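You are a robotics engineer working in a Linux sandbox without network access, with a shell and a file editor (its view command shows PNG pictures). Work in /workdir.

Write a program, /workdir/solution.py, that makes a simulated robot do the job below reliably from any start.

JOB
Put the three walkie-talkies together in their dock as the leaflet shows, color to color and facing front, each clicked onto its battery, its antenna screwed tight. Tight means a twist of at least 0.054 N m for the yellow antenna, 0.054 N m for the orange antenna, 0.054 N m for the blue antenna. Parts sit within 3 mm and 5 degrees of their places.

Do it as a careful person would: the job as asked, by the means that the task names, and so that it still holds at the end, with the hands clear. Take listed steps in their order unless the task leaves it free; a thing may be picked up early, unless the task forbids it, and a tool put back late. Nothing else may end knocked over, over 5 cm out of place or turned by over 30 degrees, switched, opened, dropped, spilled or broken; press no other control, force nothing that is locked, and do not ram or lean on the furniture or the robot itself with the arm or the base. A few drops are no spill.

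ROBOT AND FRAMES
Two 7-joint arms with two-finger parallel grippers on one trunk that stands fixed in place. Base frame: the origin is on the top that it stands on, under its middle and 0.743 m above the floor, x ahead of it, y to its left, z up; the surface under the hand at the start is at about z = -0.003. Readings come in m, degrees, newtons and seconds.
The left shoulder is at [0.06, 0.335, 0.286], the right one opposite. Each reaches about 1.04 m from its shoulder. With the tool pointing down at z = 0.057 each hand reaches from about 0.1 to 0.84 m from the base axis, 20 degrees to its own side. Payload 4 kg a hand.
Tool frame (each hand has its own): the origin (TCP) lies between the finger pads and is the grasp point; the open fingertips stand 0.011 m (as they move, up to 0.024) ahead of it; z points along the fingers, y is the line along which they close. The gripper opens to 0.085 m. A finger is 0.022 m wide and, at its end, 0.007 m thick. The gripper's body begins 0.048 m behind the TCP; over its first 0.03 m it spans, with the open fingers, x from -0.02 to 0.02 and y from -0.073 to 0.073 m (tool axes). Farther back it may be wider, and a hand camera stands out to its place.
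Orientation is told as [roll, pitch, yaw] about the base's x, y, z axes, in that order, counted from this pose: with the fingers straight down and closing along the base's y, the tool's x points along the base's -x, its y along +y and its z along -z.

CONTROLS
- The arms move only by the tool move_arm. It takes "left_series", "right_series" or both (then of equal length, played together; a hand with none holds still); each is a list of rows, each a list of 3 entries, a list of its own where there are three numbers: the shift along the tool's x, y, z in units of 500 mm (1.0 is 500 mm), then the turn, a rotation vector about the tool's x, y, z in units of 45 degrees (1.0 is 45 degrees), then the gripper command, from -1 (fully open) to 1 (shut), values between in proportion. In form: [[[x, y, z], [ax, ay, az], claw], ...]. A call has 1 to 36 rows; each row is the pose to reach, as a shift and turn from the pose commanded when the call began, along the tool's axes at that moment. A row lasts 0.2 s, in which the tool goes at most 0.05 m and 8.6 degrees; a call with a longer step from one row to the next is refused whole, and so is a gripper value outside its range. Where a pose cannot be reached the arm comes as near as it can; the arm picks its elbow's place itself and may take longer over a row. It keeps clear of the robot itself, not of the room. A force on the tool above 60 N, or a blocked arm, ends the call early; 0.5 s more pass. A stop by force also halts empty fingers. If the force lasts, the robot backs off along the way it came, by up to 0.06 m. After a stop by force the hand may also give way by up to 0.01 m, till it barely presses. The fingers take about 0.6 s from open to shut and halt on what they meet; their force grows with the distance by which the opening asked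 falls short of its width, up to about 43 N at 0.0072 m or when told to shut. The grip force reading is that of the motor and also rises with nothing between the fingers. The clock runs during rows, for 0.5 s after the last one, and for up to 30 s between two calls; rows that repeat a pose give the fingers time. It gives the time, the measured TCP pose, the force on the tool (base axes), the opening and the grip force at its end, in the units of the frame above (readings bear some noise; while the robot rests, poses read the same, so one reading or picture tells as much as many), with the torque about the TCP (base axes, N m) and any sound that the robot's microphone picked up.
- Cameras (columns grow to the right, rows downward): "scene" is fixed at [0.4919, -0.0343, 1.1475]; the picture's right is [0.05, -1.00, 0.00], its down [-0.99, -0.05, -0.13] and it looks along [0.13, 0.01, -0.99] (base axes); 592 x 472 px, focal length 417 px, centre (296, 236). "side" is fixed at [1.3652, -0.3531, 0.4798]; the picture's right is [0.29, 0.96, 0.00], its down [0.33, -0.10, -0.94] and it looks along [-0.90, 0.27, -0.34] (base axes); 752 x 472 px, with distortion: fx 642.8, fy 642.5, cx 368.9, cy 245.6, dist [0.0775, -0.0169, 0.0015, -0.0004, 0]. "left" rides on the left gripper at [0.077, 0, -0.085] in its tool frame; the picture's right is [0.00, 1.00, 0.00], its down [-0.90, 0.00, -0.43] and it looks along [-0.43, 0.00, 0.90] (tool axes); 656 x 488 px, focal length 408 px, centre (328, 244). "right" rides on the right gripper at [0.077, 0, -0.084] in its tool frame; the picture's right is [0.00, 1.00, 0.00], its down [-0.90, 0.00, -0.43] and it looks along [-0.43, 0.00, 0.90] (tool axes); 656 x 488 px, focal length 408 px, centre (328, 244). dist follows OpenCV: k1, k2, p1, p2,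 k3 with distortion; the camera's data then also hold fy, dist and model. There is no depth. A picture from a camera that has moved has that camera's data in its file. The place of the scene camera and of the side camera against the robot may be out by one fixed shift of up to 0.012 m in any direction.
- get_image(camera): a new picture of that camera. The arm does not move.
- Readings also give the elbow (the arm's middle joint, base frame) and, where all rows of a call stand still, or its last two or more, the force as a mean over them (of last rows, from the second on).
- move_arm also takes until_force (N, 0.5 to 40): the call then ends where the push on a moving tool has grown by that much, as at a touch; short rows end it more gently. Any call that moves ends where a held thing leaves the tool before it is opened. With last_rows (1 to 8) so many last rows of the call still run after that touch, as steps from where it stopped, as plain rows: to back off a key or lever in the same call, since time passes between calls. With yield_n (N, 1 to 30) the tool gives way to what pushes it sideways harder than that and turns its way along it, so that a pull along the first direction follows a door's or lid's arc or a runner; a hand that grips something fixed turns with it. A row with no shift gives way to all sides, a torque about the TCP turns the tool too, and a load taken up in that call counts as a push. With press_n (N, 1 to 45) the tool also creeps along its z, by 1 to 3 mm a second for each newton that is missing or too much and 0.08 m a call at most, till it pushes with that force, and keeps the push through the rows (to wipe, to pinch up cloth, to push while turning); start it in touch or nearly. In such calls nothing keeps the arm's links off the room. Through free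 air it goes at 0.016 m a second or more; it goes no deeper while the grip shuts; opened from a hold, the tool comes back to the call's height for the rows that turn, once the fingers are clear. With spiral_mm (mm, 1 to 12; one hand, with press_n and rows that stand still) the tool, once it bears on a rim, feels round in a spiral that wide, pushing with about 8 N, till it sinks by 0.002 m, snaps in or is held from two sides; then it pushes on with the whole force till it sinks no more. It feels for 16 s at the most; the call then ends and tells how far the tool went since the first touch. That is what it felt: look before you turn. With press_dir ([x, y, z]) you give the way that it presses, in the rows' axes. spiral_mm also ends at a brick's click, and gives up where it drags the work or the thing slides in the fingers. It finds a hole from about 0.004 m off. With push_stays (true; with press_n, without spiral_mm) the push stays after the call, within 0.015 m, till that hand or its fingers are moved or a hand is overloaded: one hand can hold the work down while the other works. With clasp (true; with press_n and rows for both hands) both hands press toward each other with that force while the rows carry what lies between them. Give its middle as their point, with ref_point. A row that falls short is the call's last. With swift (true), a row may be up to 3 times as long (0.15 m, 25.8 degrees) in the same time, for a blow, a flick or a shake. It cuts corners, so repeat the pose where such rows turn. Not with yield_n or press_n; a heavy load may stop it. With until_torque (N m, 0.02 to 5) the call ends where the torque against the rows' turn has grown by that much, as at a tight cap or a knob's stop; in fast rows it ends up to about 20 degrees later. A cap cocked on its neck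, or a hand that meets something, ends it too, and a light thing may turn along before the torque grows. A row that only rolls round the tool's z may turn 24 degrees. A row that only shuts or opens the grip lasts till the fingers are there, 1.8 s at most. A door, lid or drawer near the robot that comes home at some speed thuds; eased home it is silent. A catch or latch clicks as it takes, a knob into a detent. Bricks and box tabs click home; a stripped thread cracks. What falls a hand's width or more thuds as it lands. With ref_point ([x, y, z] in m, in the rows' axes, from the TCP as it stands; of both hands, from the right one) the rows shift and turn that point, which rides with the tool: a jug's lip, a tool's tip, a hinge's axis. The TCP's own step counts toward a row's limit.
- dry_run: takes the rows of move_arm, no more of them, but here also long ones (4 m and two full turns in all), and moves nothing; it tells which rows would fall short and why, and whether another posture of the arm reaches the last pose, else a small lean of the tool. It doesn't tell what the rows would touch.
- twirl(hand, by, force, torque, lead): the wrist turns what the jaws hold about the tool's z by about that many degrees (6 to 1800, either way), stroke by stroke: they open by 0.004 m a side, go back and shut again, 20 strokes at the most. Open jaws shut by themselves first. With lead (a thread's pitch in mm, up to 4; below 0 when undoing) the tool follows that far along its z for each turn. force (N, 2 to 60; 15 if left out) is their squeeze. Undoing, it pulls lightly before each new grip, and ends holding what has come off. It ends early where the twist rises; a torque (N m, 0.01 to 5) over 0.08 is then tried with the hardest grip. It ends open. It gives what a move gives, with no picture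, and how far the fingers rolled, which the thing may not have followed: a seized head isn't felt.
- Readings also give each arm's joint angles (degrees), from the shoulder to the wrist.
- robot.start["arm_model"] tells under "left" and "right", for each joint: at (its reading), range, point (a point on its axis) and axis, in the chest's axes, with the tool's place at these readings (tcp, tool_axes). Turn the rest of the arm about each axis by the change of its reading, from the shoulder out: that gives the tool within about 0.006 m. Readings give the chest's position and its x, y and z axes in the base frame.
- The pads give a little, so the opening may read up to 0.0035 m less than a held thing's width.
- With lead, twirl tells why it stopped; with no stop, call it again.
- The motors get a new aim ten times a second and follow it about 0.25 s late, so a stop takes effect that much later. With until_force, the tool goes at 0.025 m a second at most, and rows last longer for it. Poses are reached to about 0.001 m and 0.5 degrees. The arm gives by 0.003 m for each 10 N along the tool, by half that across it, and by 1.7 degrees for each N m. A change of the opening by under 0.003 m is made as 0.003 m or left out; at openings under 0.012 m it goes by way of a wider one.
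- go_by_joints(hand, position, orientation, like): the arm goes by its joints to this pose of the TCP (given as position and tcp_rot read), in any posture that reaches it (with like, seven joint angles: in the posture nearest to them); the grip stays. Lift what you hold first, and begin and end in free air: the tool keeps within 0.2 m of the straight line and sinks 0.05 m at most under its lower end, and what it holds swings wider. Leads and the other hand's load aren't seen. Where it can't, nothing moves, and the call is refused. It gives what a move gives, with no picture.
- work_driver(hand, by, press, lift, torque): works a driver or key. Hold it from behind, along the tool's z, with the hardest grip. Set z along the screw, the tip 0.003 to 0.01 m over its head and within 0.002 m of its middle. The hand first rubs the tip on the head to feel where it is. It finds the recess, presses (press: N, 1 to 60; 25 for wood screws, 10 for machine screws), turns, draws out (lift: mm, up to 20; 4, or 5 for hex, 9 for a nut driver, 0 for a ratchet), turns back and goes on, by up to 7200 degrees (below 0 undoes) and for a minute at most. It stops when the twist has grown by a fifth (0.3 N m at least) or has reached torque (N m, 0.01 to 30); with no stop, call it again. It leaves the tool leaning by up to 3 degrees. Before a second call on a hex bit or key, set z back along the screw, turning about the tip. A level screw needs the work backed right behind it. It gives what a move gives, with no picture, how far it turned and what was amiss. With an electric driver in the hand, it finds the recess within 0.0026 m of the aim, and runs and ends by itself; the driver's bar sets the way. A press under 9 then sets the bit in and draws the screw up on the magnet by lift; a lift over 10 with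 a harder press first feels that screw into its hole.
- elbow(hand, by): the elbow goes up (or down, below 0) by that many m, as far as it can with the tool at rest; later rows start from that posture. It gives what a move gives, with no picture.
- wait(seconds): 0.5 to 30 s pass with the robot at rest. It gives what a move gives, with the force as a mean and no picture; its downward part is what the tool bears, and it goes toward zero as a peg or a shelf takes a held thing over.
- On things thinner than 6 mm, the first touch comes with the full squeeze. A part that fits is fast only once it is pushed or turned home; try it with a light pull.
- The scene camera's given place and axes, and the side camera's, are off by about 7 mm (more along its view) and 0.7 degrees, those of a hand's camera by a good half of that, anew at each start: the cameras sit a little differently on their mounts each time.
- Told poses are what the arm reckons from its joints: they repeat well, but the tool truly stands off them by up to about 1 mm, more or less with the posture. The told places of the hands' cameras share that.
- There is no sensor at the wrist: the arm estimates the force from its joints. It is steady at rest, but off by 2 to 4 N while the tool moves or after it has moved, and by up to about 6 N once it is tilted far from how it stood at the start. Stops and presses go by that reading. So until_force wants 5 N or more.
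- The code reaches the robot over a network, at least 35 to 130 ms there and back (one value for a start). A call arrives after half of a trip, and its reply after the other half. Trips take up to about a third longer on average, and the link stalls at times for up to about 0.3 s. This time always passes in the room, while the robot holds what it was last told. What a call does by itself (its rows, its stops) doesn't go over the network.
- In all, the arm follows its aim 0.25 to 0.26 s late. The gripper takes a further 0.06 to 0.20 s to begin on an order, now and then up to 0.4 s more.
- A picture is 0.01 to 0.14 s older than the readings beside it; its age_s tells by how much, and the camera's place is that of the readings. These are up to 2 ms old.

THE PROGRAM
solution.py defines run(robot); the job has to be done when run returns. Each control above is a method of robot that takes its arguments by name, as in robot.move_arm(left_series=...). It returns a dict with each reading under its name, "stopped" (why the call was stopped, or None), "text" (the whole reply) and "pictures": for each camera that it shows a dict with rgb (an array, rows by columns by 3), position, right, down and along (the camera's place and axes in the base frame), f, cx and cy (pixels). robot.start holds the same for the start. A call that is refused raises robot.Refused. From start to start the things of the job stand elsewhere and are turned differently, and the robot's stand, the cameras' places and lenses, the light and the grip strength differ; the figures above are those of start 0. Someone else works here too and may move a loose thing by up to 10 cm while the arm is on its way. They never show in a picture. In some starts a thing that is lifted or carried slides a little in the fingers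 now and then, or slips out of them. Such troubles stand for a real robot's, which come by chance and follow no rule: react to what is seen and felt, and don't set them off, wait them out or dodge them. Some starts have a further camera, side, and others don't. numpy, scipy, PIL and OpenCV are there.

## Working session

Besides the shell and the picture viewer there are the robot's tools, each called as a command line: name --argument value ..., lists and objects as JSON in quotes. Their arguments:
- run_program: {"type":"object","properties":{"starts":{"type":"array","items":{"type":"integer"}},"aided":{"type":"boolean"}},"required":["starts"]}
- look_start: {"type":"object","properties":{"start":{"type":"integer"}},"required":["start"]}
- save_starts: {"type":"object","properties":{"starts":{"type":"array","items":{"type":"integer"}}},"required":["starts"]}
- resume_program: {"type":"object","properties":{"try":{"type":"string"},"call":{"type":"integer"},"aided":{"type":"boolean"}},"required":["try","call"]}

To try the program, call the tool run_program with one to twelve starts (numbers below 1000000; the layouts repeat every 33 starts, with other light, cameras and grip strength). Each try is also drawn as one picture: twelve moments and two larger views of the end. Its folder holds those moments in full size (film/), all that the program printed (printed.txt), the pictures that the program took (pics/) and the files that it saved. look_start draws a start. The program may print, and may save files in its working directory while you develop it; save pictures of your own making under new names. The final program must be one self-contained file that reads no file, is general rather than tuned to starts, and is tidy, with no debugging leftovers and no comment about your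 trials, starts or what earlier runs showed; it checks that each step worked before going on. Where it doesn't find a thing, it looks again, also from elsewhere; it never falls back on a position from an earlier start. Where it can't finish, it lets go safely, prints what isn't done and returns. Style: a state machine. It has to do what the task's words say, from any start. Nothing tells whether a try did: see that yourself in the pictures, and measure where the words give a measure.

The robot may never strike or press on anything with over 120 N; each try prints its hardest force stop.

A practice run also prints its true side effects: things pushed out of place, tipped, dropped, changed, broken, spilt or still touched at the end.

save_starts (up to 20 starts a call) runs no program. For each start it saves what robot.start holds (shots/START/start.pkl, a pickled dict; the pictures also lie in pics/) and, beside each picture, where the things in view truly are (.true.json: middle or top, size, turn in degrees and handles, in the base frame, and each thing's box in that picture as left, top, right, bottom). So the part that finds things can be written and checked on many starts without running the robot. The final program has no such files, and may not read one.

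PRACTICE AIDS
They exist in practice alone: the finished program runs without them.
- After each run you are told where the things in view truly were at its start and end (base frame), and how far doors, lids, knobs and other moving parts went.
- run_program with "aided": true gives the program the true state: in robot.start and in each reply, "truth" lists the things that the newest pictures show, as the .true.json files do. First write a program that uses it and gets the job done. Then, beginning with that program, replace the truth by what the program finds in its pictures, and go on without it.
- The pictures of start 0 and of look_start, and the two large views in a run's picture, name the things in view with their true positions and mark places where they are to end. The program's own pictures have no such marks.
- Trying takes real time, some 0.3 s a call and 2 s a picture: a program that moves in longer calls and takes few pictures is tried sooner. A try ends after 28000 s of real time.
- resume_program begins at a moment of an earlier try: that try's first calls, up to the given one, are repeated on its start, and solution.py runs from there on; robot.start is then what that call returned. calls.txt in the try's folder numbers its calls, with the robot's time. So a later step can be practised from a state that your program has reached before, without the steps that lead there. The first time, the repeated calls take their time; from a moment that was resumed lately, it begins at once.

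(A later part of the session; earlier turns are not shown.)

```bash
cd /workdir && cat dev/src/50_scene.py dev/src/70_hands.py
```

```text
# ---------------------------------------------------------------- what is known

PARTS = [Key(kind, colour) for kind in KINDS for colour in COLOURS]
BENEATH = dict(zip(PARTS[3:], PARTS))
SEATS = {"battery": (0, 0, 0), "radio": (0, 0, BATTERY_HEIGHT),
         "antenna": (STUD_X, 0, BATTERY_HEIGHT + RADIO_HEIGHT + 0.0005)}
# Leeways for `refine`.
SLIDING = np.array([0.0003, 0.0003, 0.006, 0.004, 0.004, 0.004])
SWINGING = np.array([0.004, 0.0003, 0.004, 0.004, 0.1, 0.004])
DOCK_DRIFT = np.array([0.004, 0.004, 0, 0, 0, 0.03])
SEAT_PLAY = np.array([0.002, 0.002, 0, 0, 0, 0.02])
CARRY_HEIGHT, OVER_PARTS, BERTH = 0.047, 0.112, 0.02


class Scene:
    """Where things are. A part is loose, held, seated in the dock, or else not found."""

    def __init__(self, arms):
        self.dock = self.leaflet = self.held = self.in_hand = self.table_tint = None
        self.loose, self.seated, self.lost, self.last_seen, self.holders = {}, set(), set(), {}, {}
        self.fixtures = [Block(np.eye(4), (-0.1, -0.06, 0), (0.06, 0.06, 1))]
        self.fixtures += [Block(shift(arm.shoulder), (-0.06, -0.06, -0.3), (0.06, 0.06, 0.1)) for arm in arms]
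        self.arms, self.headroom = arms, LEAFLET_HEIGHT + 0.025
        self.bare, self.inland, self.bad_spots = np.zeros((MAP_CELLS, MAP_CELLS), bool), None, []

    @property
    def level(self):
        return self.dock.pose[2, 3] - DOCK_HEIGHT if self.dock else 0.0

    def beside_dock(self, x, y):
        return apply(self.dock.pose, np.array([[x, y, -0.01]]))[0]

    def in_seat(self, key):
        kind, colour = key
        pose = self.dock.pose @ shift([POCKET_X[colour], 0, -POCKET_DEPTH]) @ shift(SEATS[kind])
        return Thing(kind, colour, pose, self.dock.pose[2, 3])

    def lies_on_dock(self, key):
        return key in self.loose and self.dock.block().distance_in_plan(self.loose[key].middle) == 0

    def things(self, but=None):
        known = [self.dock, self.leaflet, self.held, *self.loose.values(), *map(self.in_seat, self.seated)]
        return [thing for thing in known if thing and thing.key != but]

    def blocks(self, but=None):
        return [thing.block() for thing in self.things(but) if thing not in (self.leaflet, self.held)]

    def fence_leaflet(self, doubt):
        """Cover the leaflet with a stair of blocks that hands and arms keep clear of."""
        half, step = LEAFLET_HALF + doubt, LEAFLET_HEIGHT / 6
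        fence = [Block(self.leaflet.pose, (-half, LEAFLET_RUN * z, 0), (half, LEAFLET_DEPTH, z + step))
                 for z in step * np.arange(6)]
        self.fixtures += fence
        for arm in self.arms:
            arm.fence = fence

    def lifted(self, track, balls):
        """The track, raised so that the balls pass over all things; its ends go straight up and down."""
        way = track.copy()
        if self.held:
            way[:, 2, 3] = track[[0, -1], 2, 3].min()
        centres, radii = apply(way, balls[:, :3]), balls[:, 3]
        from_ends = np.linalg.norm((centres - centres[[0, -1], None])[..., :2], axis=-1).min(0)
        berth = radii + np.minimum(0.6 * from_ends, BERTH)
        lowest = np.full(berth.shape, self.level + (CARRY_HEIGHT if self.held else self.headroom))
        for block in self.fixtures + self.blocks():
            over = block.distance_in_plan(centres) < berth
            lowest[over] = np.maximum(lowest[over], block.top + BERTH)
        heights = way[:, 2, 3] + np.maximum(lowest + radii - centres[..., 2], 0).max(1)
        heights = maximum_filter1d(heights, 3)
        heights[[0, -1]] = np.maximum(heights, track[:, 2, 3])[[0, -1]]
        way[:, 2, 3] = np.minimum(np.maximum.accumulate(heights), np.maximum.accumulate(heights[::-1])[::-1])
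        return np.concatenate([track[:1], way, track[-1:]])

    def cost_of(self, way):
        """Its length; with a part in the hand, weighted by how far and where that could fall."""
        places, weights = way[:, :3, 3], 1
        if self.held:
            weights = (places[1:, 2] - self.level) ** 2 * (1 + 10 * self.brink(places[1:]) ** 2)
        return np.sum(weights * np.linalg.norm(np.diff(places, axis=0), axis=1))

    def notice(self, view, wanted=None):
        """Bring all that the view shows up to date; the view is aimed at the wanted part."""
        if self.held:
            self.follow_held(view)
        dock_is_there = self.follow_dock(view)
        self.map_bare_table(view)
        self.follow_parts(view, wanted)
        # A part that has fallen onto the dock hides it until that part is known.
        if not (dock_is_there or self.follow_dock(view)):
            raise DockMoved("the dock is not where it was")

    def follow_parts(self, view, wanted):
        """Fit the loose parts in view anew, forget those that are gone and add those that turn up."""
        confirmed = self.seated | {self.held and self.held.key}
        for key, part in list(self.loose.items()):
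            if key == wanted or share_in_view(view, part, self.things(key)) > 0.75:
                if settle(view, part, self.things(key)) > FAIR_FIT:
                    confirmed.add(key)
                else:
                    del self.loose[key]
        for colour in COLOURS:
            for part in spot_parts(view, colour, self.dock, self.things(), wanted):
                if part.key not in confirmed and part.mark >= self.loose.get(part.key, part).mark:
                    confirmed.add(part.key)
                    self.loose[part.key] = part
        self.lost -= confirmed
        for key in confirmed & set(self.loose):
            part = self.loose[key]
            self.ground(view, part)
            self.last_seen[key] = part.middle
            if part.kind != "antenna":
                weigh_sides(view, part, self.things(key))
            elif part.sunk_to > self.level + HOLDER_HEIGHT:
                self.holders[key] = Block(part.pose, (-0.012, -0.012, 0), (0.012, 0.012, HOLDER_HEIGHT))

    def ground(self, view, part):
        """Tell by the colour round its foot whether a part rests on the table or on a tray."""
        block, ring = part.block(), map_points(self.level)
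        if abs(block.bottom - self.level) > 0.008 or part.leans:
            return
        pixels = view.project(ring[np.abs(block.distance(ring) - 0.016) < 0.008])
        pixels = pixels[view.shows(pixels)].round().astype(int)
        columns, rows = pixels[draw(view, self.things())[1][pixels[:, 1], pixels[:, 0]] == 0].T
        if len(rows) > 30:
            if np.median((tint_of(view.rgb[rows, columns]) - 0.6 * self.table_tint) @ self.table_tint) > 0:
                floor, part.sunk_to = self.level, -np.inf
            else:
                floor = self.level + TRAY_FLOOR
            view.raise_along_ray(part, floor - block.bottom)
            settle(view, part, self.things(part.key))

    def follow_held(self, view):
        """Fit the held part: it may slide down in the fingers and, less readily, swing in them."""
        part, hand, others = self.held, view.arm.pose, self.things(self.held.key)
        slid, mark = fit_near(view, part, others, SLIDING, np.outer(np.arange(6) * 0.01, -Z))
        swung = part.at(slid.pose)
        refine(swung, [view], others, SWINGING, (24, 10, 4, 3), axes=hand)
        better = grade(view, swung, others) > mark + 0.5 * gap(slid.pose, swung.pose)[1]
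        part.pose = swung.pose if better else slid.pose
        self.in_hand = between(hand, part.pose)

    def follow_dock(self, view):
        """Fit the dock anew if the view is from right over it or shows most of it; False if it is gone."""
        dock, others = self.dock, self.things(self.dock.key)
        overhead = dock.block().distance_in_plan(view.arm.pose[:3, 3]) < 0.03
        if share_in_view(view, dock, others) < (0.1 if overhead else 0.7):
            return True
        offsets = np.outer((0, 0.009, -0.009, 0.02, -0.02), dock.pose[:3, 0])
        fit, mark = fit_near(view, dock, others, DOCK_DRIFT, offsets)
        if mark > GOOD_FIT and labels_match(view, fit, others):
            self.dock = fit
        return self.dock is fit or any(self.sees_seated(view, key) for key in self.seated)

    def accept_dock(self, view, dock):
        """Take a rough sighting as the dock if it can be fitted to the view."""
        former, best = self.dock, GOOD_FIT
        if former:
            view.raise_along_ray(dock, former.middle[2] - dock.middle[2])
        found, leeway = former, [0.02, 0.02, 0 if former else 0.01, 0, 0, 0.1]
        for pose in [dock.pose @ shift(Y * aside) for aside in (0, 0.02, -0.02)] + [(former or dock).pose]:
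            self.dock = fit = dock.at(pose)
            for reach in (14, 8, 8, 3):
                refine(fit, [view], self.things(fit.key), leeway, [reach])
            mark = grade(view, fit, self.things(fit.key))
            if mark > best and share_in_view(view, fit, []) > 0.7:
                found, best = fit, mark
        self.dock = found
        return found is not former

    def sees_seated(self, view, key):
        """Whether the view shows the part in its seat, None if it can't tell. The dock is centred on it."""
        part, others = self.in_seat(key), self.things(key)
        share = share_in_view(view, part, others)
        fit, mark = fit_near(view, part, others, SEAT_PLAY)
        mark *= gap(fit.pose, part.pose)[0] < 0.008
        if share > 0.2 and mark > GOOD_FIT:
            self.dock.pose = shift(fit.middle - part.middle) @ self.dock.pose
            return True
        return False if share > 0.5 and mark < FAIR_FIT else None

    def map_bare_table(self, view):
        """Mark the cells that have the table's colour, and how far inside its outline each cell lies."""
        tint, shown = plan_view(view, tint_of(view.rgb), self.level)
        if self.table_tint is None:
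            beside = np.abs(self.dock.block().distance(map_points(self.level)) - 0.04) < 0.02
            self.table_tint = np.median(tint[shown & beside], axis=0)
        tolerance = max(0.06, 0.45 * np.linalg.norm(self.table_tint))
        self.bare |= shown & (np.linalg.norm(tint - self.table_tint, axis=-1) < tolerance)
        top = cv2.morphologyEx(np.uint8(self.bare), cv2.MORPH_OPEN, np.ones((9, 9), np.uint8))
        top[self.dock.block().distance_in_plan(map_points(0)) == 0] = 1
        cv2.fillConvexPoly(top, cv2.convexHull(cv2.findNonZero(top)), 1)
        self.inland = cv2.distanceTransform(top, cv2.DIST_L2, 5) * CELL

    def brink(self, places):
        """From 0 for places well inside the table that has been seen, to 1 at its edge."""
        cells = (places[None, :, 1::-1] - MAP_CORNER[::-1]) / CELL
        return ramp(sample(self.inland, cells)[0], 0.2, 0.03)

    def free_spots(self, near):
        """A few places of bare table, well apart, on the way from a point to the dock."""
        room = cv2.distanceTransform(np.uint8(self.bare), cv2.DIST_L2, 5) * CELL
        places = map_points(self.level)[room > 0.06]
        for block in self.fixtures + self.blocks() + self.bad_spots:
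            places = places[block.distance(places) > 0.07]
        places = places[np.linalg.norm(places - self.dock.middle, axis=1) < 0.42]
        for _ in range(6):
            if len(places):
                detour = sum(np.linalg.norm(places - end, axis=1) ** 2 for end in (near, self.dock.middle))
                detour += 0.06 * self.brink(places)
                yield places[detour.argmin()]
                places = places[np.linalg.norm(places - places[detour.argmin()], axis=1) > 0.1]


# ---------------------------------------------------------------- moving and looking

class Hands:
    """Moves and looks with one arm at a time; the other waits aside."""

    def __init__(self, robot):
        self.robot = robot
        self.arms = [Arm(robot, side) for side in ("left", "right")]
        self.arm, self.grip_width = self.arms[0], 0.0
        self.scene = Scene(self.arms)

    def travel(self, arm, goal):
        """Make the arm the working one and take it to the goal; False if it does not get there."""
        if arm is not self.arm:
            self.park()
            self.arm = arm
        self.straighten()
        return self.go(goal)

    def reach(self, arm, goal, part):
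        """Take the empty hand to the goal beside a part, if need be by way of its parking place."""
        if not self.travel(arm, goal):
            self.park()
            if not self.travel(arm, goal):
                raise Setback(f"the {arm.side} hand finds no way to the {part}")

    def straighten(self):
        """Bring a sagging elbow up, and turn a shoulder round that stands back to front."""
        arm = self.arm
        if abs(arm.joints[2]) > 50 * DEG:
            arm.raise_elbow()
        if abs(arm.joints[2]) > 90 * DEG:
            _, heading, *_, yaw = arm.to_polar(arm.pose)
            if any(self.go(arm.from_polar([0.38, heading + aside, 0.12, 0, 0, np.clip(yaw, -1.5, 1.5)]))
                   for aside in (0, 0.6, -0.6)):
                arm.unwind(arm.pose)

    def go(self, goal):
        """Take the best free way to the goal; False if there is none or the arm falls short."""
        arm = self.arm
        balls, held = hand_balls(max(arm.opening, arm.asked_opening)), self.scene.held
        if held:
            points = np.array(list(itertools.product(*np.linspace(held.low, held.high, 4).T)))
            balls = np.vstack([balls, np.insert(apply(self.scene.in_hand, points), 3, 0.001, axis=1)])
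        ways = [self.scene.lifted(track, balls) for track in arm.tracks(goal)]
        ways = [way for way in ways if arm.allows(way)]
        for way in sorted(ways, key=lambda way: self.scene.cost_of(way) * (1 + arm.rearing(way).mean()))[:5]:
            if arm.can_follow(way):
                corners = [pose for before, pose in zip(way, way[1:-1]) if not np.allclose(before, pose)]
                self.move([*corners, goal])
                distance, angle = gap(arm.pose, goal)
                return distance < 0.006 and angle < 3 * DEG
        return False

    def move(self, poses, **options):
        went = self.arm.follow(poses, **options)
        self.check_hold()
        if not went:
            raise Setback(f"the {self.arm.side} arm was stopped: {self.arm.stopped}")

    def check_hold(self):
        scene, part = self.scene, self.scene.held
        if part:
            part.pose = self.arm.pose @ scene.in_hand
            scene.last_seen[part.key] = part.middle
            if self.arm.opening < self.grip_width - 0.007:
                self.put_down_here()
                raise Setback(f"the {part} slipped out of the grasp")

    def holds_squarely(self):
        return abs(self.arm.opening - self.grip_width) < 0.0025

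    def park(self):
        arm = self.arm
        yaw = np.clip(arm.to_polar(arm.pose)[5], -1.5, 1.5)
        goals = [arm.from_polar([0.43, np.copysign(heading * DEG, arm.shoulder[1]), 0.1, 0, 0, yaw])
                 for heading in (60, 40, 80)]
        if any(self.travel(arm, goal) for goal in goals):
            return
        self.move([shift(Z * (goals[0][2, 3] - arm.pose[2, 3])) @ arm.pose])
        arm.unwind(goals[0])
        if gap(arm.pose, goals[0])[0] > 0.05:
            raise Setback(f"the {arm.side} arm finds no way aside")

    def park_both(self):
        for arm in self.working_arm_first():
            self.arm = arm
            self.park()

    def working_arm_first(self):
        return sorted(self.arms, key=lambda arm: arm is not self.arm)

    def photo(self, camera=None):
        picture = self.robot.get_image(camera=camera or self.arm.side)["pictures"]
        return View(picture[camera]) if camera else View(picture[self.arm.side], self.arm)

    def look(self, target, distance, arms, lean=(0, 0, 0), dislike=None):
        """A view of the target from the handiest pose, or None. `dislike` prices tool poses."""
        options = []
        for arm in [self.arm] if self.scene.held else arms:
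            poses, costs = viewpoints(self.scene, arm, target, distance, np.multiply(lean, DEG))
            costs += [0.4 * gap(arm.pose, pose)[1] + 1.5 * (arm is not self.arm) for pose in poses]
            costs += dislike(poses) if dislike else 0
            options += [(cost, arm, pose) for cost, pose in zip(costs, poses) if np.isfinite(cost)]
        for _, arm, pose in sorted(options, key=lambda option: option[0])[:24:4]:
            if not self.scene.held and arm.pose[2, 3] > self.scene.level + 0.07:
                arm.asked_opening = WIDE_OPEN
            if self.travel(arm, pose):
                return self.photo()
        return None

    def take(self, part, grasp):
        """From the stand-off, close the fingers on the part and lift it a little."""
        arm, goal = self.arm, part.pose @ grasp.pose
        self.move([goal @ shift(-Z * (STAND_OFF - 0.005))])
        if arm.feel_toward(goal, 10) and gap(arm.pose, goal)[0] > 0.004:
            raise Setback(f"the fingers met something on their way to the {part}")
        arm.set_fingers(0)
        if abs(arm.opening - grasp.width + 0.001) > 0.004:
            raise Setback(f"the fingers did not close squarely on the {part}")
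        miss = step_of(between(arm.pose, goal)) * [1, 0, 1, 0, 1, 0]
        self.scene.in_hand, self.grip_width = nudge(miss) @ np.linalg.inv(grasp.pose), arm.opening
        self.scene.held, part.sunk_to = self.scene.loose.pop(part.key), -np.inf
        self.move([shift(Z * 0.024) @ arm.pose], stride=0.008)

    def hand_for(self, pose, height):
        """The tool pose that has the held part that high above the pose."""
        return shift(Z * height) @ pose @ np.linalg.inv(self.scene.in_hand)

    def carry_over(self, pose, height):
        """Bring the held part that high over the pose and look at it; False if there is no way."""
        arrived = self.travel(self.arm, self.hand_for(pose, height))
        self.scene.notice(self.photo())
        return arrived

    def lower_onto(self, pose, height):
        """Bring the held part down from that height; returns how far above the pose it rests."""
        self.move([self.hand_for(pose, height - 0.002)])
        for force in (7, 12):
            self.arm.feel_toward(self.hand_for(pose, -0.006), force)
            self.check_hold()
            proud = self.scene.held.pose[2, 3] - pose[2, 3]
            if proud < 0.005:
                break
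        return proud

    def has_caught(self):
        """Pull lightly; if the part beneath comes along, go back down and return True."""
        rest, lift = self.arm.pose, Z * 0.015
        self.move([shift(lift) @ rest], stride=0.005)
        view, part = self.photo(), self.scene.in_seat(BENEATH[self.scene.held.key])
        fit, _ = fit_near(view, part, self.scene.things(part.key), SEAT_PLAY, [0 * Z, lift])
        caught = fit.middle[2] > part.middle[2] + lift[2] / 2
        if caught:
            self.move([rest], stride=0.005)
        return caught

    def stroke(self, start, angle, opening):
        """Grip an antenna in the start pose, turn it and let go; returns the twist that it held."""
        arm = self.arm
        self.move([start], stride=0.01)
        arm.set_fingers(opening)
        if arm.opening < ANTENNA_WIDTH - 0.003:
            raise Setback("the antenna is not between the fingers")
        self.move([start @ nudge([0, 0, THREAD_PITCH * angle / (2 * np.pi), 0, 0, angle])])
        loaded = arm.moment[2]
        arm.set_fingers(ANTENNA_WIDTH + FINGER_PLAY)
        return loaded - arm.moment[2]

    def let_go(self):
        self.arm.set_fingers(min(self.arm.opening + FINGER_PLAY + 0.002, WIDE_OPEN))
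        self.scene.held = None

    def put_down_here(self):
        """Lower whatever is between the fingers until it rests, and let go."""
        arm, self.scene.held = self.arm, None
        if arm.opening > 0.005:
            arm.feel_toward(shift(Z * (self.scene.level - arm.pose[2, 3])) @ arm.pose, 6)
            self.let_go()
            arm.back_off()
```

```bash
cd /workdir && cat dev/src/80_job.py dev/hook.py
```

```text
# ---------------------------------------------------------------- the job

State = Enum("State", "CLEAR_VIEW FIND_DOCK FIND_LEAFLET CALIBRATE SURVEY CHOOSE SEARCH PLAN EXAMINE "
                      "PICK SET_DOWN INSERT CLICK SCREW CHECK RECOVER PUT_AWAY INSPECT WITHDRAW DONE")

FASTENING = {"battery": State.CHECK, "radio": State.CLICK, "antenna": State.SCREW}
# Wrist roll, distance and lean of the views of the dock that show how a hand's camera is mounted.
CALIBRATION_VIEWS = ((100, 0.28, (0, 0, 0)), (50, 0.21, (15, 0, 0)), (0, 0.26, (0, 22, 0)),
                     (-50, 0.21, (-15, 0, 0)), (-100, 0.19, (0, 0, 0)))
# By how much area of labels and knobs one way round has to suit a part better than the others.
SURE_MARGIN = 70e-6
# How far above its seat a part meets the rim, and how far it rests before it is fastened.
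RIM = {"battery": POCKET_DEPTH, "radio": PLUG_HEIGHT, "antenna": 0.009}
FIRST_REST = {"battery": 0.0, "radio": 0.0015, "antenna": 0.002}
AIMS = ((0, 0), (0, 0), (0.002, 0), (-0.002, 0), (0, 0.002), (0, -0.002))
# Where along a radio's top the fingertips press, and the hand's lean and yaw in degrees.
PRESSES, PRESSES_BESIDE_ANTENNA = ((-0.002, 0, 0), (-0.002, 0, 180)), ((0.004, 10, 0),)
PRESS_SPREAD, CLICK_FORCE, CLICKS = 0.014, 50, {"snap", "click"}
# The fingers slip on a tight antenna; in a long stroke they would lever the radio off its battery.
FREE_RUN, LIGHT_GRIP, FULL_GRIP = THREAD_TURNS * 2 * np.pi - 15 * DEG, 0.009, 0.0
SHORT_STROKES = list(itertools.product([LIGHT_GRIP] * 3 + [FULL_GRIP] * 4, (24, 12, 28, 16, 20)))
# Tight is 0.054 N m; the rest allows for the error of the arm's estimate.
SURE_TWIST = 0.095
# A part is given up when its setbacks add up to this; a grave one counts more.
MOST_SETBACKS, GRAVE = 10, 3


def listing(keys):
    return ", ".join(str(key) for key in PARTS if key in keys)


class Job:
    """The state machine: each state is the method of its name, which returns the next state.

    A part's usual round is CHOOSE, PLAN, PICK, INSERT, CLICK or SCREW, CHECK. A state that finds
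    that its step did not work raises a Setback, which leads by way of RECOVER back to CHOOSE.
    """

    def __init__(self, robot):
        self.robot, self.hands = robot, Hands(robot)
        self.scene = self.hands.scene
        self.arms, self.key, self.hop = [], None, None
        self.finished, self.grasps_tried = set(), defaultdict(list)
        self.setbacks, self.turned = Counter(), Counter()

    def run(self):
        state = State.CLEAR_VIEW
        while state is not State.DONE:
            try:
                state = getattr(self, state.name.lower())()
            except (Setback, self.robot.Refused) as setback:
                print(f"{state.name.lower()}: {setback}")
                state = self.after_setback(state, setback)
        missing = set(PARTS) - self.finished
        print(f"Not done: {listing(missing)}." if missing else "All three walkie-talkies are assembled.")

    def after_setback(self, state, setback):
        if state is State.WITHDRAW:
            return State.DONE
        self.setbacks[self.key] += 1
        if self.setbacks[self.key] > MOST_SETBACKS + GRAVE:
            return State.WITHDRAW
        return State.FIND_DOCK if isinstance(setback, DockMoved) else State.RECOVER

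    @property
    def abandoned(self):
        """Parts that have failed too often, or that were searched for in vain and not seen since."""
        return {key for key in PARTS if self.setbacks[key] >= MOST_SETBACKS} | self.scene.lost

    def observe(self, target, distance, dislike=None):
        view = self.hands.look(target, distance, self.arms, dislike=dislike)
        if view:
            self.scene.notice(view, wanted=self.key)
        return view

    # -- getting to know the scene

    def clear_view(self):
        """Take both hands out of the fixed cameras' way."""
        self.hands.park_both()
        return State.FIND_DOCK

    def find_dock(self):
        """Look with a hand camera where the fixed cameras hint at the dock, then all over the table."""
        scene, arms = self.scene, self.arms or self.hands.arms
        cameras = [name for name in self.robot.start["pictures"] if name in ("scene", "side")]
        hints = [spot_dock(self.hands.photo(name), scene.seated) for name in cameras]
        places = [dock.middle for _, dock in sorted(hints, key=lambda hint: -hint[0])]
        places += [np.array([x, y, 0]) for x in (0.45, 0.75, 0.2) for y in (0, 0.35, -0.35)]
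        if self.arms:
            places = [scene.dock.middle] + [p for p in places if np.linalg.norm(p - scene.dock.middle) < 0.3]
        for place in places:
            for distance in (0.36 if self.arms else 0.5, 0.45):
                view = self.hands.look(place, distance, arms)
                score, dock = spot_dock(view, scene.seated) if view else (0, None)
                if score > 0.4:
                    if scene.accept_dock(view, dock):
                        return State.CHOOSE if self.arms else State.FIND_LEAFLET
                    place = dock.middle
        print("The dock was not found.")
        return State.WITHDRAW

    def find_leaflet(self):
        """Find the standing leaflet in pairs of views; until then the hands stay higher than it."""
        scene, points = self.scene, np.zeros((0, 3))
        if not any(len(roll_range(scene, arm, scene.dock.middle + Z * 0.15)) for arm in self.hands.arms):
            print("The dock stands too far away for a hand to get over it.")
            return State.WITHDRAW
        places = [scene.beside_dock(x, y) for y in (0.12, 0.3, -0.2) for x in (-0.25, 0.25)]
        for _ in range(6):
            place = places.pop(0)
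            views = [self.hands.look(place + side * scene.dock.pose[:3, 0], 0.5, self.hands.arms)
                     for side in (0.035, -0.035)]
            if all(views):
                points = np.vstack([points, common_points(*views)])
            seen_before = scene.leaflet
            scene.leaflet, doubt = spot_leaflet(points, scene.level)
            if scene.leaflet and (doubt < 0.025 or seen_before):
                scene.fence_leaflet(doubt)
                break
            if scene.leaflet:
                places.insert(0, scene.leaflet.middle - Z * 0.09)
        scene.headroom = OVER_PARTS
        return State.CALIBRATE

    def calibrate(self):
        """Fit the dock and each hand camera's mounting and white to views from all round."""
        dock, self.arms = self.scene.dock, []
        for arm in self.hands.working_arm_first():
            way_round = np.copysign(DEG, arm.posture(arm.pose).roll)
            views = [self.hands.look(dock.pose[:3, 3], distance, [arm], lean,
                                     lambda poses: 3 * np.abs(arm.posture(poses).roll - roll * way_round))
                     for roll, distance, lean in CALIBRATION_VIEWS]
            if calibrate_camera(arm, [view for view in views if view], dock):
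                self.arms.append(arm)
        if not self.arms:
            raise DockMoved("neither hand gets good views of the dock")
        return State.SURVEY

    def survey(self):
        """Look for the parts round the dock."""
        places = [self.scene.beside_dock(x, y) for x, y in ((-0.29, -0.05), (0, 0.08), (0.29, -0.05))]
        for place in sorted(places, key=lambda place: np.linalg.norm(place - self.hands.arm.shoulder)):
            self.observe(place, 0.36)
        return State.CHOOSE

    # -- deciding on a part

    def due(self):
        """The parts still to be done in the leaflet's present step."""
        ready = [key for key in PARTS if key not in self.finished | self.abandoned
                 and (key not in BENEATH or BENEATH[key] in self.finished)]
        return [key for key in ready if key.kind == ready[0].kind]

    def choose(self):
        """Finish what is begun, then look for what is missing, and only then take up a new part."""
        scene = self.scene
        if scene.held:
            return State.PUT_AWAY if self.key in self.abandoned else State.PLAN
        if not self.due():
            return State.INSPECT
        unfastened = [key for key in self.due() if key in scene.seated]
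        if unfastened:
            self.key = unfastened[0]
            return FASTENING[self.key.kind]
        missing = [key for key in PARTS if key not in {*scene.loose, *scene.seated, *self.abandoned}]
        if missing:
            self.key = missing[0]
            return State.SEARCH
        return State.PLAN

    def search(self):
        """Look where the part or its like was last seen, then ever farther round the dock."""
        scene = self.scene
        seen = sorted(scene.last_seen, key=lambda key: (key != self.key, key.kind != self.key.kind))
        start = np.r_[scene.last_seen[seen[0]][:2], scene.level + 0.03] if seen else scene.dock.middle
        places = [scene.beside_dock(x, y) for x in (-0.44, -0.22, 0, 0.22, 0.44) for y in (-0.15, 0.05, 0.25)]
        places.sort(key=lambda place: np.linalg.norm(place - start))
        for place in [start, start, *places]:
            facing = self.hands.arm.pose[:3, 0]
            view = self.observe(place, 0.33, lambda poses: np.abs(poses[:, :3, 0] @ facing))
            if view and self.key not in scene.loose and scene.sees_seated(view, self.key):
                scene.seated.add(self.key)
            if self.key in {*scene.loose, *scene.seated}:
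                return State.CHOOSE
        print(f"The {self.key} is nowhere to be seen.")
        scene.lost.add(self.key)
        return State.CHOOSE

    def plan(self):
        """Settle on a part: one that lies on the dock, else a handy one, for a far seat if it may be."""
        scene = self.scene
        parts = [scene.held] if scene.held else [scene.loose[key] for key in self.due()]
        hops = list(filter(None, (first_hop(scene, self.arms, part, self.surcharge) for part in parts)))
        if not hops and scene.held:
            return State.PUT_AWAY
        if not hops:
            self.key = parts[-1].key
            del scene.loose[self.key]
            self.setbacks[self.key] += GRAVE
            raise Setback(f"no hand can get at the {self.key}")
        hops = [hop for hop in hops if scene.lies_on_dock(hop.key)] or hops
        source = parts[-1].middle
        self.hop = min(hops, key=lambda h: h.cost - 3 * np.linalg.norm(scene.in_seat(h.key).middle - source))
        self.key = self.hop.key
        if scene.held:
            return self.placing()
        return State.PICK if self.knows_front() else State.EXAMINE

    def surcharge(self, key, arm, grasp):
        """A held part keeps its grasp; else a change of arm and grasps used before cost extra."""
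        if self.scene.held:
            return 0 if arm is self.hop.arm and grasp.name == self.hop.grasp.name else np.inf
        tried = self.grasps_tried[key, arm]
        return 0.5 * (arm is not self.hands.arm) + 0.4 * len(tried) + 1.2 * tried.count(grasp.name)

    def knows_front(self):
        votes = self.scene.loose[self.key].votes
        return self.key.kind == "antenna" or votes[0] - votes[1:].max() > SURE_MARGIN

    def placing(self):
        return State.INSERT if self.hop.stop is None else State.SET_DOWN

    def examine(self):
        """Look from several sides until it is plain which way round the part is."""
        for angle in (0, 50, -50, 90):
            part = self.scene.loose[self.key]
            side = turn(Z * angle * DEG)[:3, :3] @ part.pose[:3, 1 if part.pose[2, 2] > 0.7 else 0]
            self.observe(part.middle, 0.21, lambda poses: -3 * np.abs(poses[:, :3, 0] @ side))
            if self.key not in self.scene.loose or self.knows_front():
                return State.CHOOSE
        del self.scene.loose[self.key]
        raise Setback(f"can't tell the front of the {self.key} from its back")

    # -- bringing it to its seat

    def pick(self):
        """Go to the stand-off, make sure that the part is still there, and take it."""
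        _, key, arm, grasp, _ = self.hop
        planned = self.scene.loose[key].pose
        self.grasps_tried[key, arm].append(grasp.name)
        arm.asked_opening = grasp.width + FINGER_PLAY
        self.hands.reach(arm, planned @ grasp.pose @ shift(-Z * STAND_OFF), key)
        self.scene.notice(self.hands.photo(), wanted=key)
        part = self.scene.loose.get(key)
        if part is None:
            raise Setback(f"the {key} is no longer there")
        if np.any(np.greater(gap(planned, part.pose), (0.008, 8 * DEG))):
            self.grasps_tried[key, arm].pop()
            raise Setback(f"the {key} is not quite where it was")
        self.hands.take(part, grasp)
        return self.placing()

    def set_down(self):
        """Put the part on the table, to be taken with another grasp or by the other hand."""
        part, stop, hover = self.scene.held, self.hop.stop, 0.025
        if not self.hands.carry_over(stop, hover) or abs(self.hands.lower_onto(stop, hover)) > 0.009:
            self.scene.bad_spots.append(Block(stop, part.core, part.core))
            raise Setback(f"the {part} can't be set down at the place chosen")
        self.hands.let_go()
        self.scene.loose[self.key] = part
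        self.hands.arm.back_off()
        self.scene.notice(self.hands.photo(), wanted=self.key)
        self.setbacks[self.key] += 0.5
        return State.CHOOSE

    def handiest_spin(self, antenna):
        """The turn about its stud at which the antenna is best put on, with the wrist wound back."""
        arm, grasp = self.hop.arm, self.hop.grasp
        spins = np.array([turn(Z * yaw * DEG) for yaw in range(0, 360, 10)])
        seats = self.scene.in_seat(antenna.key).pose @ spins
        costs = hold_costs(self.scene, [arm], antenna, seats, [grasp]).ravel()
        return spins[np.argmin(costs + np.abs(arm.posture(seats @ grasp.pose).roll + 70 * DEG))]

    def insert(self):
        """Aim by sight from just over the seat, and let go only once the part has sunk in."""
        hands, scene, part = self.hands, self.scene, self.scene.held
        spin = self.handiest_spin(part) if part.kind == "antenna" else np.eye(4)
        hover = RIM[part.kind] + 0.011

        def seat():
            return scene.in_seat(self.key).pose @ spin

        for aim in AIMS if hands.carry_over(seat(), hover + 0.04) else ():
            hands.move([hands.hand_for(seat(), hover)] * 2, stride=0.015)
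            view = hands.photo()
            scene.notice(view)
            if not hands.holds_squarely():
                break
            if self.key in BENEATH:
                scene.sees_seated(view, BENEATH[self.key])
            proud = hands.lower_onto(shift(scene.dock.pose[:3, :2] @ aim) @ seat(), hover)
            if abs(proud - FIRST_REST[part.kind]) < 0.003 or (part.kind == "antenna" and hands.has_caught()):
                hands.let_go()
                scene.seated.add(self.key)
                self.turned[self.key] = 0
                return FASTENING[part.kind]
            rise = seat()[2, 3] + hover + 0.004 - part.pose[2, 3]
            hands.move([shift(Z * rise) @ hands.arm.pose], stride=0.01)
        print(f"The {part} does not get into its seat; it is set down and taken anew.")
        self.setbacks[self.key] += GRAVE
        return State.PUT_AWAY

    # -- fastening it

    def click(self):
        """Press ever harder on the radio's top, a fingertip either side of knob and stud, till it clicks."""
        hands, radio = self.hands, self.scene.in_seat(self.key)
        hands.arm.back_off(0.05)
        presses = PRESSES_BESIDE_ANTENNA if Key("antenna", radio.colour) in self.scene.seated else PRESSES
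        tips = [shift([x, 0, RADIO_HEIGHT + 0.011 * lean * DEG]) @ turn(Y * lean * DEG) @ turn(Z * yaw * DEG)
                @ TOOL_DOWN @ shift(-Z * fingertip_lead(PRESS_SPREAD)) for x, lean, yaw in presses]
        _, arm, tip = min(((arm.strain(radio.pose @ tip) + gap(arm.pose, radio.pose @ tip)[1] / 3
                            + (arm is not hands.arm), arm, tip) for arm in self.arms for tip in tips),
                          key=lambda option: option[0])
        arm.asked_opening = PRESS_SPREAD
        hands.reach(arm, shift(Z * 0.02) @ radio.pose @ tip, radio)
        self.confirm_seated()
        top = self.scene.in_seat(self.key).pose @ tip
        arm.heard.clear()
        if not arm.feel_toward(shift(-Z * 0.008) @ top) or gap(arm.pose, top)[0] > 0.005:
            raise Setback(f"the top of the {radio} is not at its height")
        for _ in range(24):
            if arm.heard & CLICKS or arm.force[2] > CLICK_FORCE:
                break
            if not arm.follow([shift(-Z * 0.002) @ arm.pose]):
                break
        if not arm.heard & CLICKS:
            self.setbacks[self.key] += GRAVE
            raise Setback(f"the {radio} was not heard to click")
        return State.CHECK

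    def screw(self):
        """Run the antenna down its thread in long strokes, then go on in short ones until it holds."""
        hands, antenna = self.hands, self.scene.in_seat(self.key)
        point = (antenna.pose @ grasps_of(antenna)[0].pose)[:3, 3]
        arm, sweep = max(((arm, roll_range(self.scene, arm, point, self.key)) for arm in self.arms),
                         key=lambda option: len(option[1]) + 6 * (option[0] is hands.arm))
        if len(sweep) < 4:
            raise Setback(f"no hand has room to turn the {antenna}")
        if gap(arm.pose, sweep[0])[0] > 0.015 or arm.pose[2, 2] > -0.9:
            hands.arm.back_off()
            arm.asked_opening = ANTENNA_WIDTH + FINGER_PLAY
            hands.reach(arm, shift(Z * STAND_OFF) @ sweep[0], antenna)
            self.confirm_seated()
        start = shift(self.scene.in_seat(self.key).middle - antenna.middle) @ sweep[0]
        while self.turned[self.key] < FREE_RUN:
            angle = np.clip(FREE_RUN - self.turned[self.key], 10 * DEG, (len(sweep) - 1) * 10 * DEG)
            self.turned[self.key] += angle
            hands.stroke(start, angle, LIGHT_GRIP)
        twists = []
        for opening, angle in SHORT_STROKES:
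            twists.append(hands.stroke(start, angle * DEG, opening))
            if sum(twists[-5:]) / 5 > SURE_TWIST:
                print(f"The {antenna} holds a twist of {np.mean(twists[-5:]):.2f} N m.")
                return State.CHECK
        self.setbacks[self.key] += GRAVE
        raise Setback(f"the {antenna} does not get tight")

    def confirm_seated(self):
        view = self.hands.photo()
        self.scene.notice(view)
        if self.scene.sees_seated(view, self.key) is False:
            self.scene.seated.remove(self.key)
            raise Setback(f"the {self.key} is not in its seat")

    def check(self):
        """Back off and see that the part stays in its seat."""
        arm = self.hands.arm
        arm.back_off(0.08)
        if "pop" in arm.heard:
            print(f"The {self.key.colour} radio has come off its battery.")
            self.finished.discard(Key("radio", self.key.colour))
        arm.heard.clear()
        self.confirm_seated()
        self.finished.add(self.key)
        return State.CHOOSE

    # -- setbacks and the end

    def recover(self):
        """Get clear of what the hand was at."""
        arm = self.hands.arm
        if self.scene.held:
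            self.hands.move([shift(Z * 0.03) @ arm.pose], stride=0.01)
        elif clearance(arm.pose, hand_balls(arm.opening), self.scene.blocks()) < 0.008:
            if arm.asked_opening < arm.opening - 0.002:
                self.hands.let_go()
            arm.back_off()
        return State.CHOOSE if self.arms else State.FIND_DOCK

    def put_away(self):
        """Find a place on the table for the held part."""
        scene, part = self.scene, self.scene.held
        stops = np.array([resting(part, face, yaw * DEG, spot, scene.level) for face in FACES
                          for spot in scene.free_spots(part.middle) for yaw in range(0, 360, 30)])
        costs = hold_costs(scene, [self.hop.arm], part, stops.reshape(-1, 4, 4), [self.hop.grasp])
        if np.isinf(costs).all():
            raise Setback(f"there is no place to set the {part} down")
        self.hop = self.hop._replace(stop=stops[costs.argmin()])
        return State.SET_DOWN

    def inspect(self):
        """Look at the whole dock from its front."""
        self.key, dock = None, self.scene.dock
        view = self.observe(dock.middle + Z * 0.1, 0.32, lambda poses: 2 * poses[:, :3, 0] @ dock.pose[:3, 1])
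        amiss = {key for key in self.finished if view and self.scene.sees_seated(view, key) is False}
        if amiss:
            self.finished -= amiss
            raise Setback(f"not in place: {listing(amiss)}")
        return State.WITHDRAW

    def withdraw(self):
        """Let go of anything still held and take both hands aside."""
        if self.scene.held:
            self.hands.put_down_here()
        self.hands.park_both()
        return State.DONE


def run(robot):
    Job(robot).run()


# ---------------------------------------------------------------- DEV HOOK
import builtins, pickle, time, traceback
_FAKE=False; _rng=[None]
_f=open('dbg.txt','w'); _T={}; _now=[0]; _pic=[0]; _t0=time.time()
np.set_printoptions(precision=1,suppress=True,linewidth=200)
def dbg(*a): builtins.print('%.0f'%_now[0],*a,file=_f,flush=True)
def print(*a): builtins.print(*a); dbg('PRINT',*a)
def _true(key):
    return _T.get('walkie-talkie dock' if key[0]=='dock' else f"{key[1]} {'walkie-talkie' if key[0]=='radio' else key[0]}")
def _err(th):
    t=_true(th.key)
    if not t: return ''
    h={'battery':.033,'radio':.046,'antenna':.0375,'dock':-.021}[th.kind]
    c=apply(th.pose,np.array([[0,0,h]]))[0]
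    return 'err%s yaw %.0f tilt %.0f/%.0f'%((c-t['centre'])*1000,0 if th.kind=='antenna' else wrap(bearing(th.pose[:3,0])-t['yaw']*DEG)/DEG,np.arccos(np.clip(th.pose[2,2],-1,1))/DEG,t['tilt'])
class _Robot:
    def __init__(s,r): s.r=r; s.start=r.start; s.Refused=r.Refused; s.n=0
    def __getattr__(s,name):
        def call(**k):
            s.n+=1; o=getattr(s.r,name)(**k); _now[0]=o.get('time_s',_now[0])
            for t in o.get('truth') or []: _T[t['name']]=t
            if name=='get_image':
                _pic[0]=s.n
            elif name=='dry_run':
                if 'short' in o['text']: dbg('   dry',o['text'][:260])
            else:
                h=k.get('hand') or ('left' if 'left_series' in k else 'right')
                dbg('   .',s.n,name[:5],h[0],len(k.get(h+'_series',[])),np.array(o[h+'_position'])*1000,'j',np.round(o[h+'_joint angles']).astype(int),'F',o[h+'_contact_force'],'Mz',o[h+'_moment'][2],'op',o[h+'_opening'],o[h+'_grip_force'],'STOP '+o['stopped'][:70] if o['stopped'] else '','HEARD '+str(o['heard']) if o.get('heard') else '')
            return o
        return call
def _wrap(owner,name,after):
    f=getattr(owner,name) if owner else globals()[name]
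    def g(*a,**k):
        t=time.process_time(); r=f(*a,**k); after(r,time.process_time()-t,*a,**k); return r
    setattr(owner,name,g) if owner else globals().__setitem__(name,g)
def _state(name):
    f=getattr(Job,name)
    def g(j):
        _J[0]=j; dbg('==',name.upper(),*(j.key or ()))
        if _FAKE and _rng[0] is None: _rng[0]=np.random.default_rng(int(abs(j.robot.start['left_position'][0])*1e4))
        if _FAKE and name in('pick','insert') and _rng[0].random()<(0.25 if name=='pick' else 0.3*(j.key[0]=='battery')):
            th=j.scene.loose[j.key] if name=='pick' else j.scene.dock; a=_rng[0].random()*6.28; d=_rng[0].uniform(.02,.1); m=th.middle
            th.pose=shift(m+[d*np.cos(a),d*np.sin(a),0])@turn(Z*_rng[0].uniform(-.35,.35))@shift(-m)@th.pose; dbg('FAKE',th.key,round(d,3))
            if name=='pick': j.scene.last_seen[j.key]=th.middle
        if name=='plan':
            r=[a.robot for a in j.hands.arms]
            for a in j.hands.arms: a.robot=None
            pickle.dump(_plain(j),open('state%03d.pkl'%r[0].n,'wb'))
            for a in j.hands.arms: a.robot=r[0]
        return f(j)
    setattr(Job,name,g)
def _th(t): return t and (t.kind,t.colour,t.pose,t.sunk_to,t.votes,t.mark)
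def _sc(s,bare=True): return dict(dock=_th(s.dock),leaflet=_th(s.leaflet),held=_th(s.held),in_hand=s.in_hand,loose=[_th(t) for t in s.loose.values()],seated=set(map(tuple,s.seated)),fix=[(b.pose,b.half) for b in s.fixtures],bare=np.packbits(s.bare) if bare else None,tint=s.table_tint,headroom=s.headroom,holders={tuple(k):(b.pose,b.half) for k,b in s.holders.items()})
def _plain(j): return dict(scene=_sc(j.scene),arms=[dict(a.__dict__,fence=[]) for a in j.hands.arms],cal=[a.side for a in j.arms],active=j.hands.arm.side)
for _s in State:
    if _s is not State.DONE: _state(_s.name.lower())
def _photo(v,dt,h,camera=None):
    if not camera: pickle.dump(dict(scene=_sc(h.scene,False),arm={k:x for k,x in h.arm.__dict__.items() if k not in('robot','fence')},truth=dict(_T)),open('view%03d.pkl'%_pic[0],'wb'))
_wrap(Hands,'photo',_photo)
_notice=Scene.notice
def _n(s,v,wanted=None):
    before=dict(s.loose); d0=s.dock; ih=s.in_hand; t=time.process_time()
    if s.held: prior=_err(s.held)
    try: _notice(s,v,wanted)
    finally:
        o=s.things(s.dock.key)
        dbg(' pic',_pic[0],'%.1fs'%(time.process_time()-t),'dock %s sh %.2f g %.2f'%(s.dock is not d0,share_in_view(v,s.dock,o),grade(v,s.dock,o)),_err(s.dock))
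        if s.held: dbg('  held g %.2f'%grade(v,s.held,s.things(s.held.key)),'moved',step_of(between(ih,s.in_hand))*[1e3,1e3,1e3,57,57,57],_err(s.held),'prior',prior)
        for k in before:
            if k not in s.loose: dbg('  LOST',*k,'%.2f'%grade(v,before[k],s.things(k)),_err(before[k]))
        for k,p in s.loose.items():
            if before.get(k) is not p or k==wanted: dbg('  NEW' if before.get(k) is not p else '  exp',p,'g %.2f m %.0f'%(grade(v,p,s.things(k)),(p.votes[0]-p.votes[1:].max())*1e6),_err(p))
Scene.notice=_n
_wrap(None,'first_hop',lambda h,dt,s,arms,p,*a: dbg(' plan %.1fs'%dt,p,h and ('%.2f'%h.cost,h.arm.side,h.grasp.name[:2],h.stop is not None and (h.stop[:3,3]*1000,round(h.stop[2,2])))))
_wrap(None,'calibrate_camera',lambda r,dt,a,V,d: dbg(' calib',a.side,len(V),step_of(a.lens_error)*[1e3,1e3,1e3,57,57,57],[round(grade(v,d,[]),2).item() for v in V],_err(d)))
_wrap(None,'spot_leaflet',lambda r,dt,P,l: dbg(' leaflet',len(P),r[0] and r[0].pose[:3,3]*1000,r[1]))
_wrap(None,'spot_dock',lambda r,dt,v,s: dbg(' spot_dock',_pic[0],'%.2f'%r[0],r[1].pose[:2,3]*1000))
_wrap(Scene,'accept_dock',lambda r,dt,s,v,d: dbg(' accept',r,s.dock and ('%.2f'%grade(v,s.dock,s.things(d.key)),_err(s.dock))))
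_wrap(Scene,'sees_seated',lambda r,dt,s,v,k: dbg(' is_seated',*k,r,'sh %.2f g %.2f'%(share_in_view(v,s.in_seat(k),s.things(k)),grade(v,s.in_seat(k),s.things(k))),_err(s.in_seat(k))))
_wrap(Hands,'lower_onto',lambda r,dt,*a: dbg(' proud %.1f'%(r*1000)))
_J=[None]
_wrap(Hands,'stroke',lambda r,dt,h,s,a,q: dbg(' stroke %.0f twist %.2f'%(a/DEG,r),*[(t['centre'][2],t['yaw'],t['tilt']) for t in (_true(_J[0].key),_true(('radio',_J[0].key[1]))) if t]))
_wrap(Hands,'travel',lambda r,dt,h,a,g: r or dbg(' NO TRAVEL',a.side,g[:3,3]*1000,np.array(a.posture(g))*[1e3,57.3,57.3,57.3,57.3,57.3],'%.1fs'%dt))
_DROP=False; _drops=Counter(); _move=Hands.move
def _m(h,poses,**k):
    p=h.scene.held
    if _DROP and p and len(poses)>3 and _J[0].hop.stop is None and _drops[p.key]<1:
        if _rng[0] is None: _rng[0]=np.random.default_rng(int(np.asarray(h.robot.start['pictures']['left']['rgb']).sum()))
        _drops[p.key]+=1
        I=[i for i,q in enumerate(poses) if h.scene.dock.block().distance_in_plan((q@h.scene.in_hand)[:3,3])<0.02]
        if I and _rng[0].random()<{'battery':.6,'radio':.45,'antenna':.45}[p.kind]:
            i=_rng[0].choice(I); a=h.arm; a.follow(poses[:i+1]); a.set_fingers(a.opening+0.014); a.follow([shift(Z*.02)@a.pose]); a.set_fingers(0); dbg('PRINT DROP',p)
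            return h.check_hold()
    return _move(h,poses,**k)
Hands.move=_m
def run(robot):
    try: Job(_Robot(robot)).run()
    except Exception: dbg(traceback.format_exc()); raise
    finally: builtins.print('sim %.0f real %.0f cpu %.0f'%(_now[0],time.time()-_t0,time.process_time()))
```

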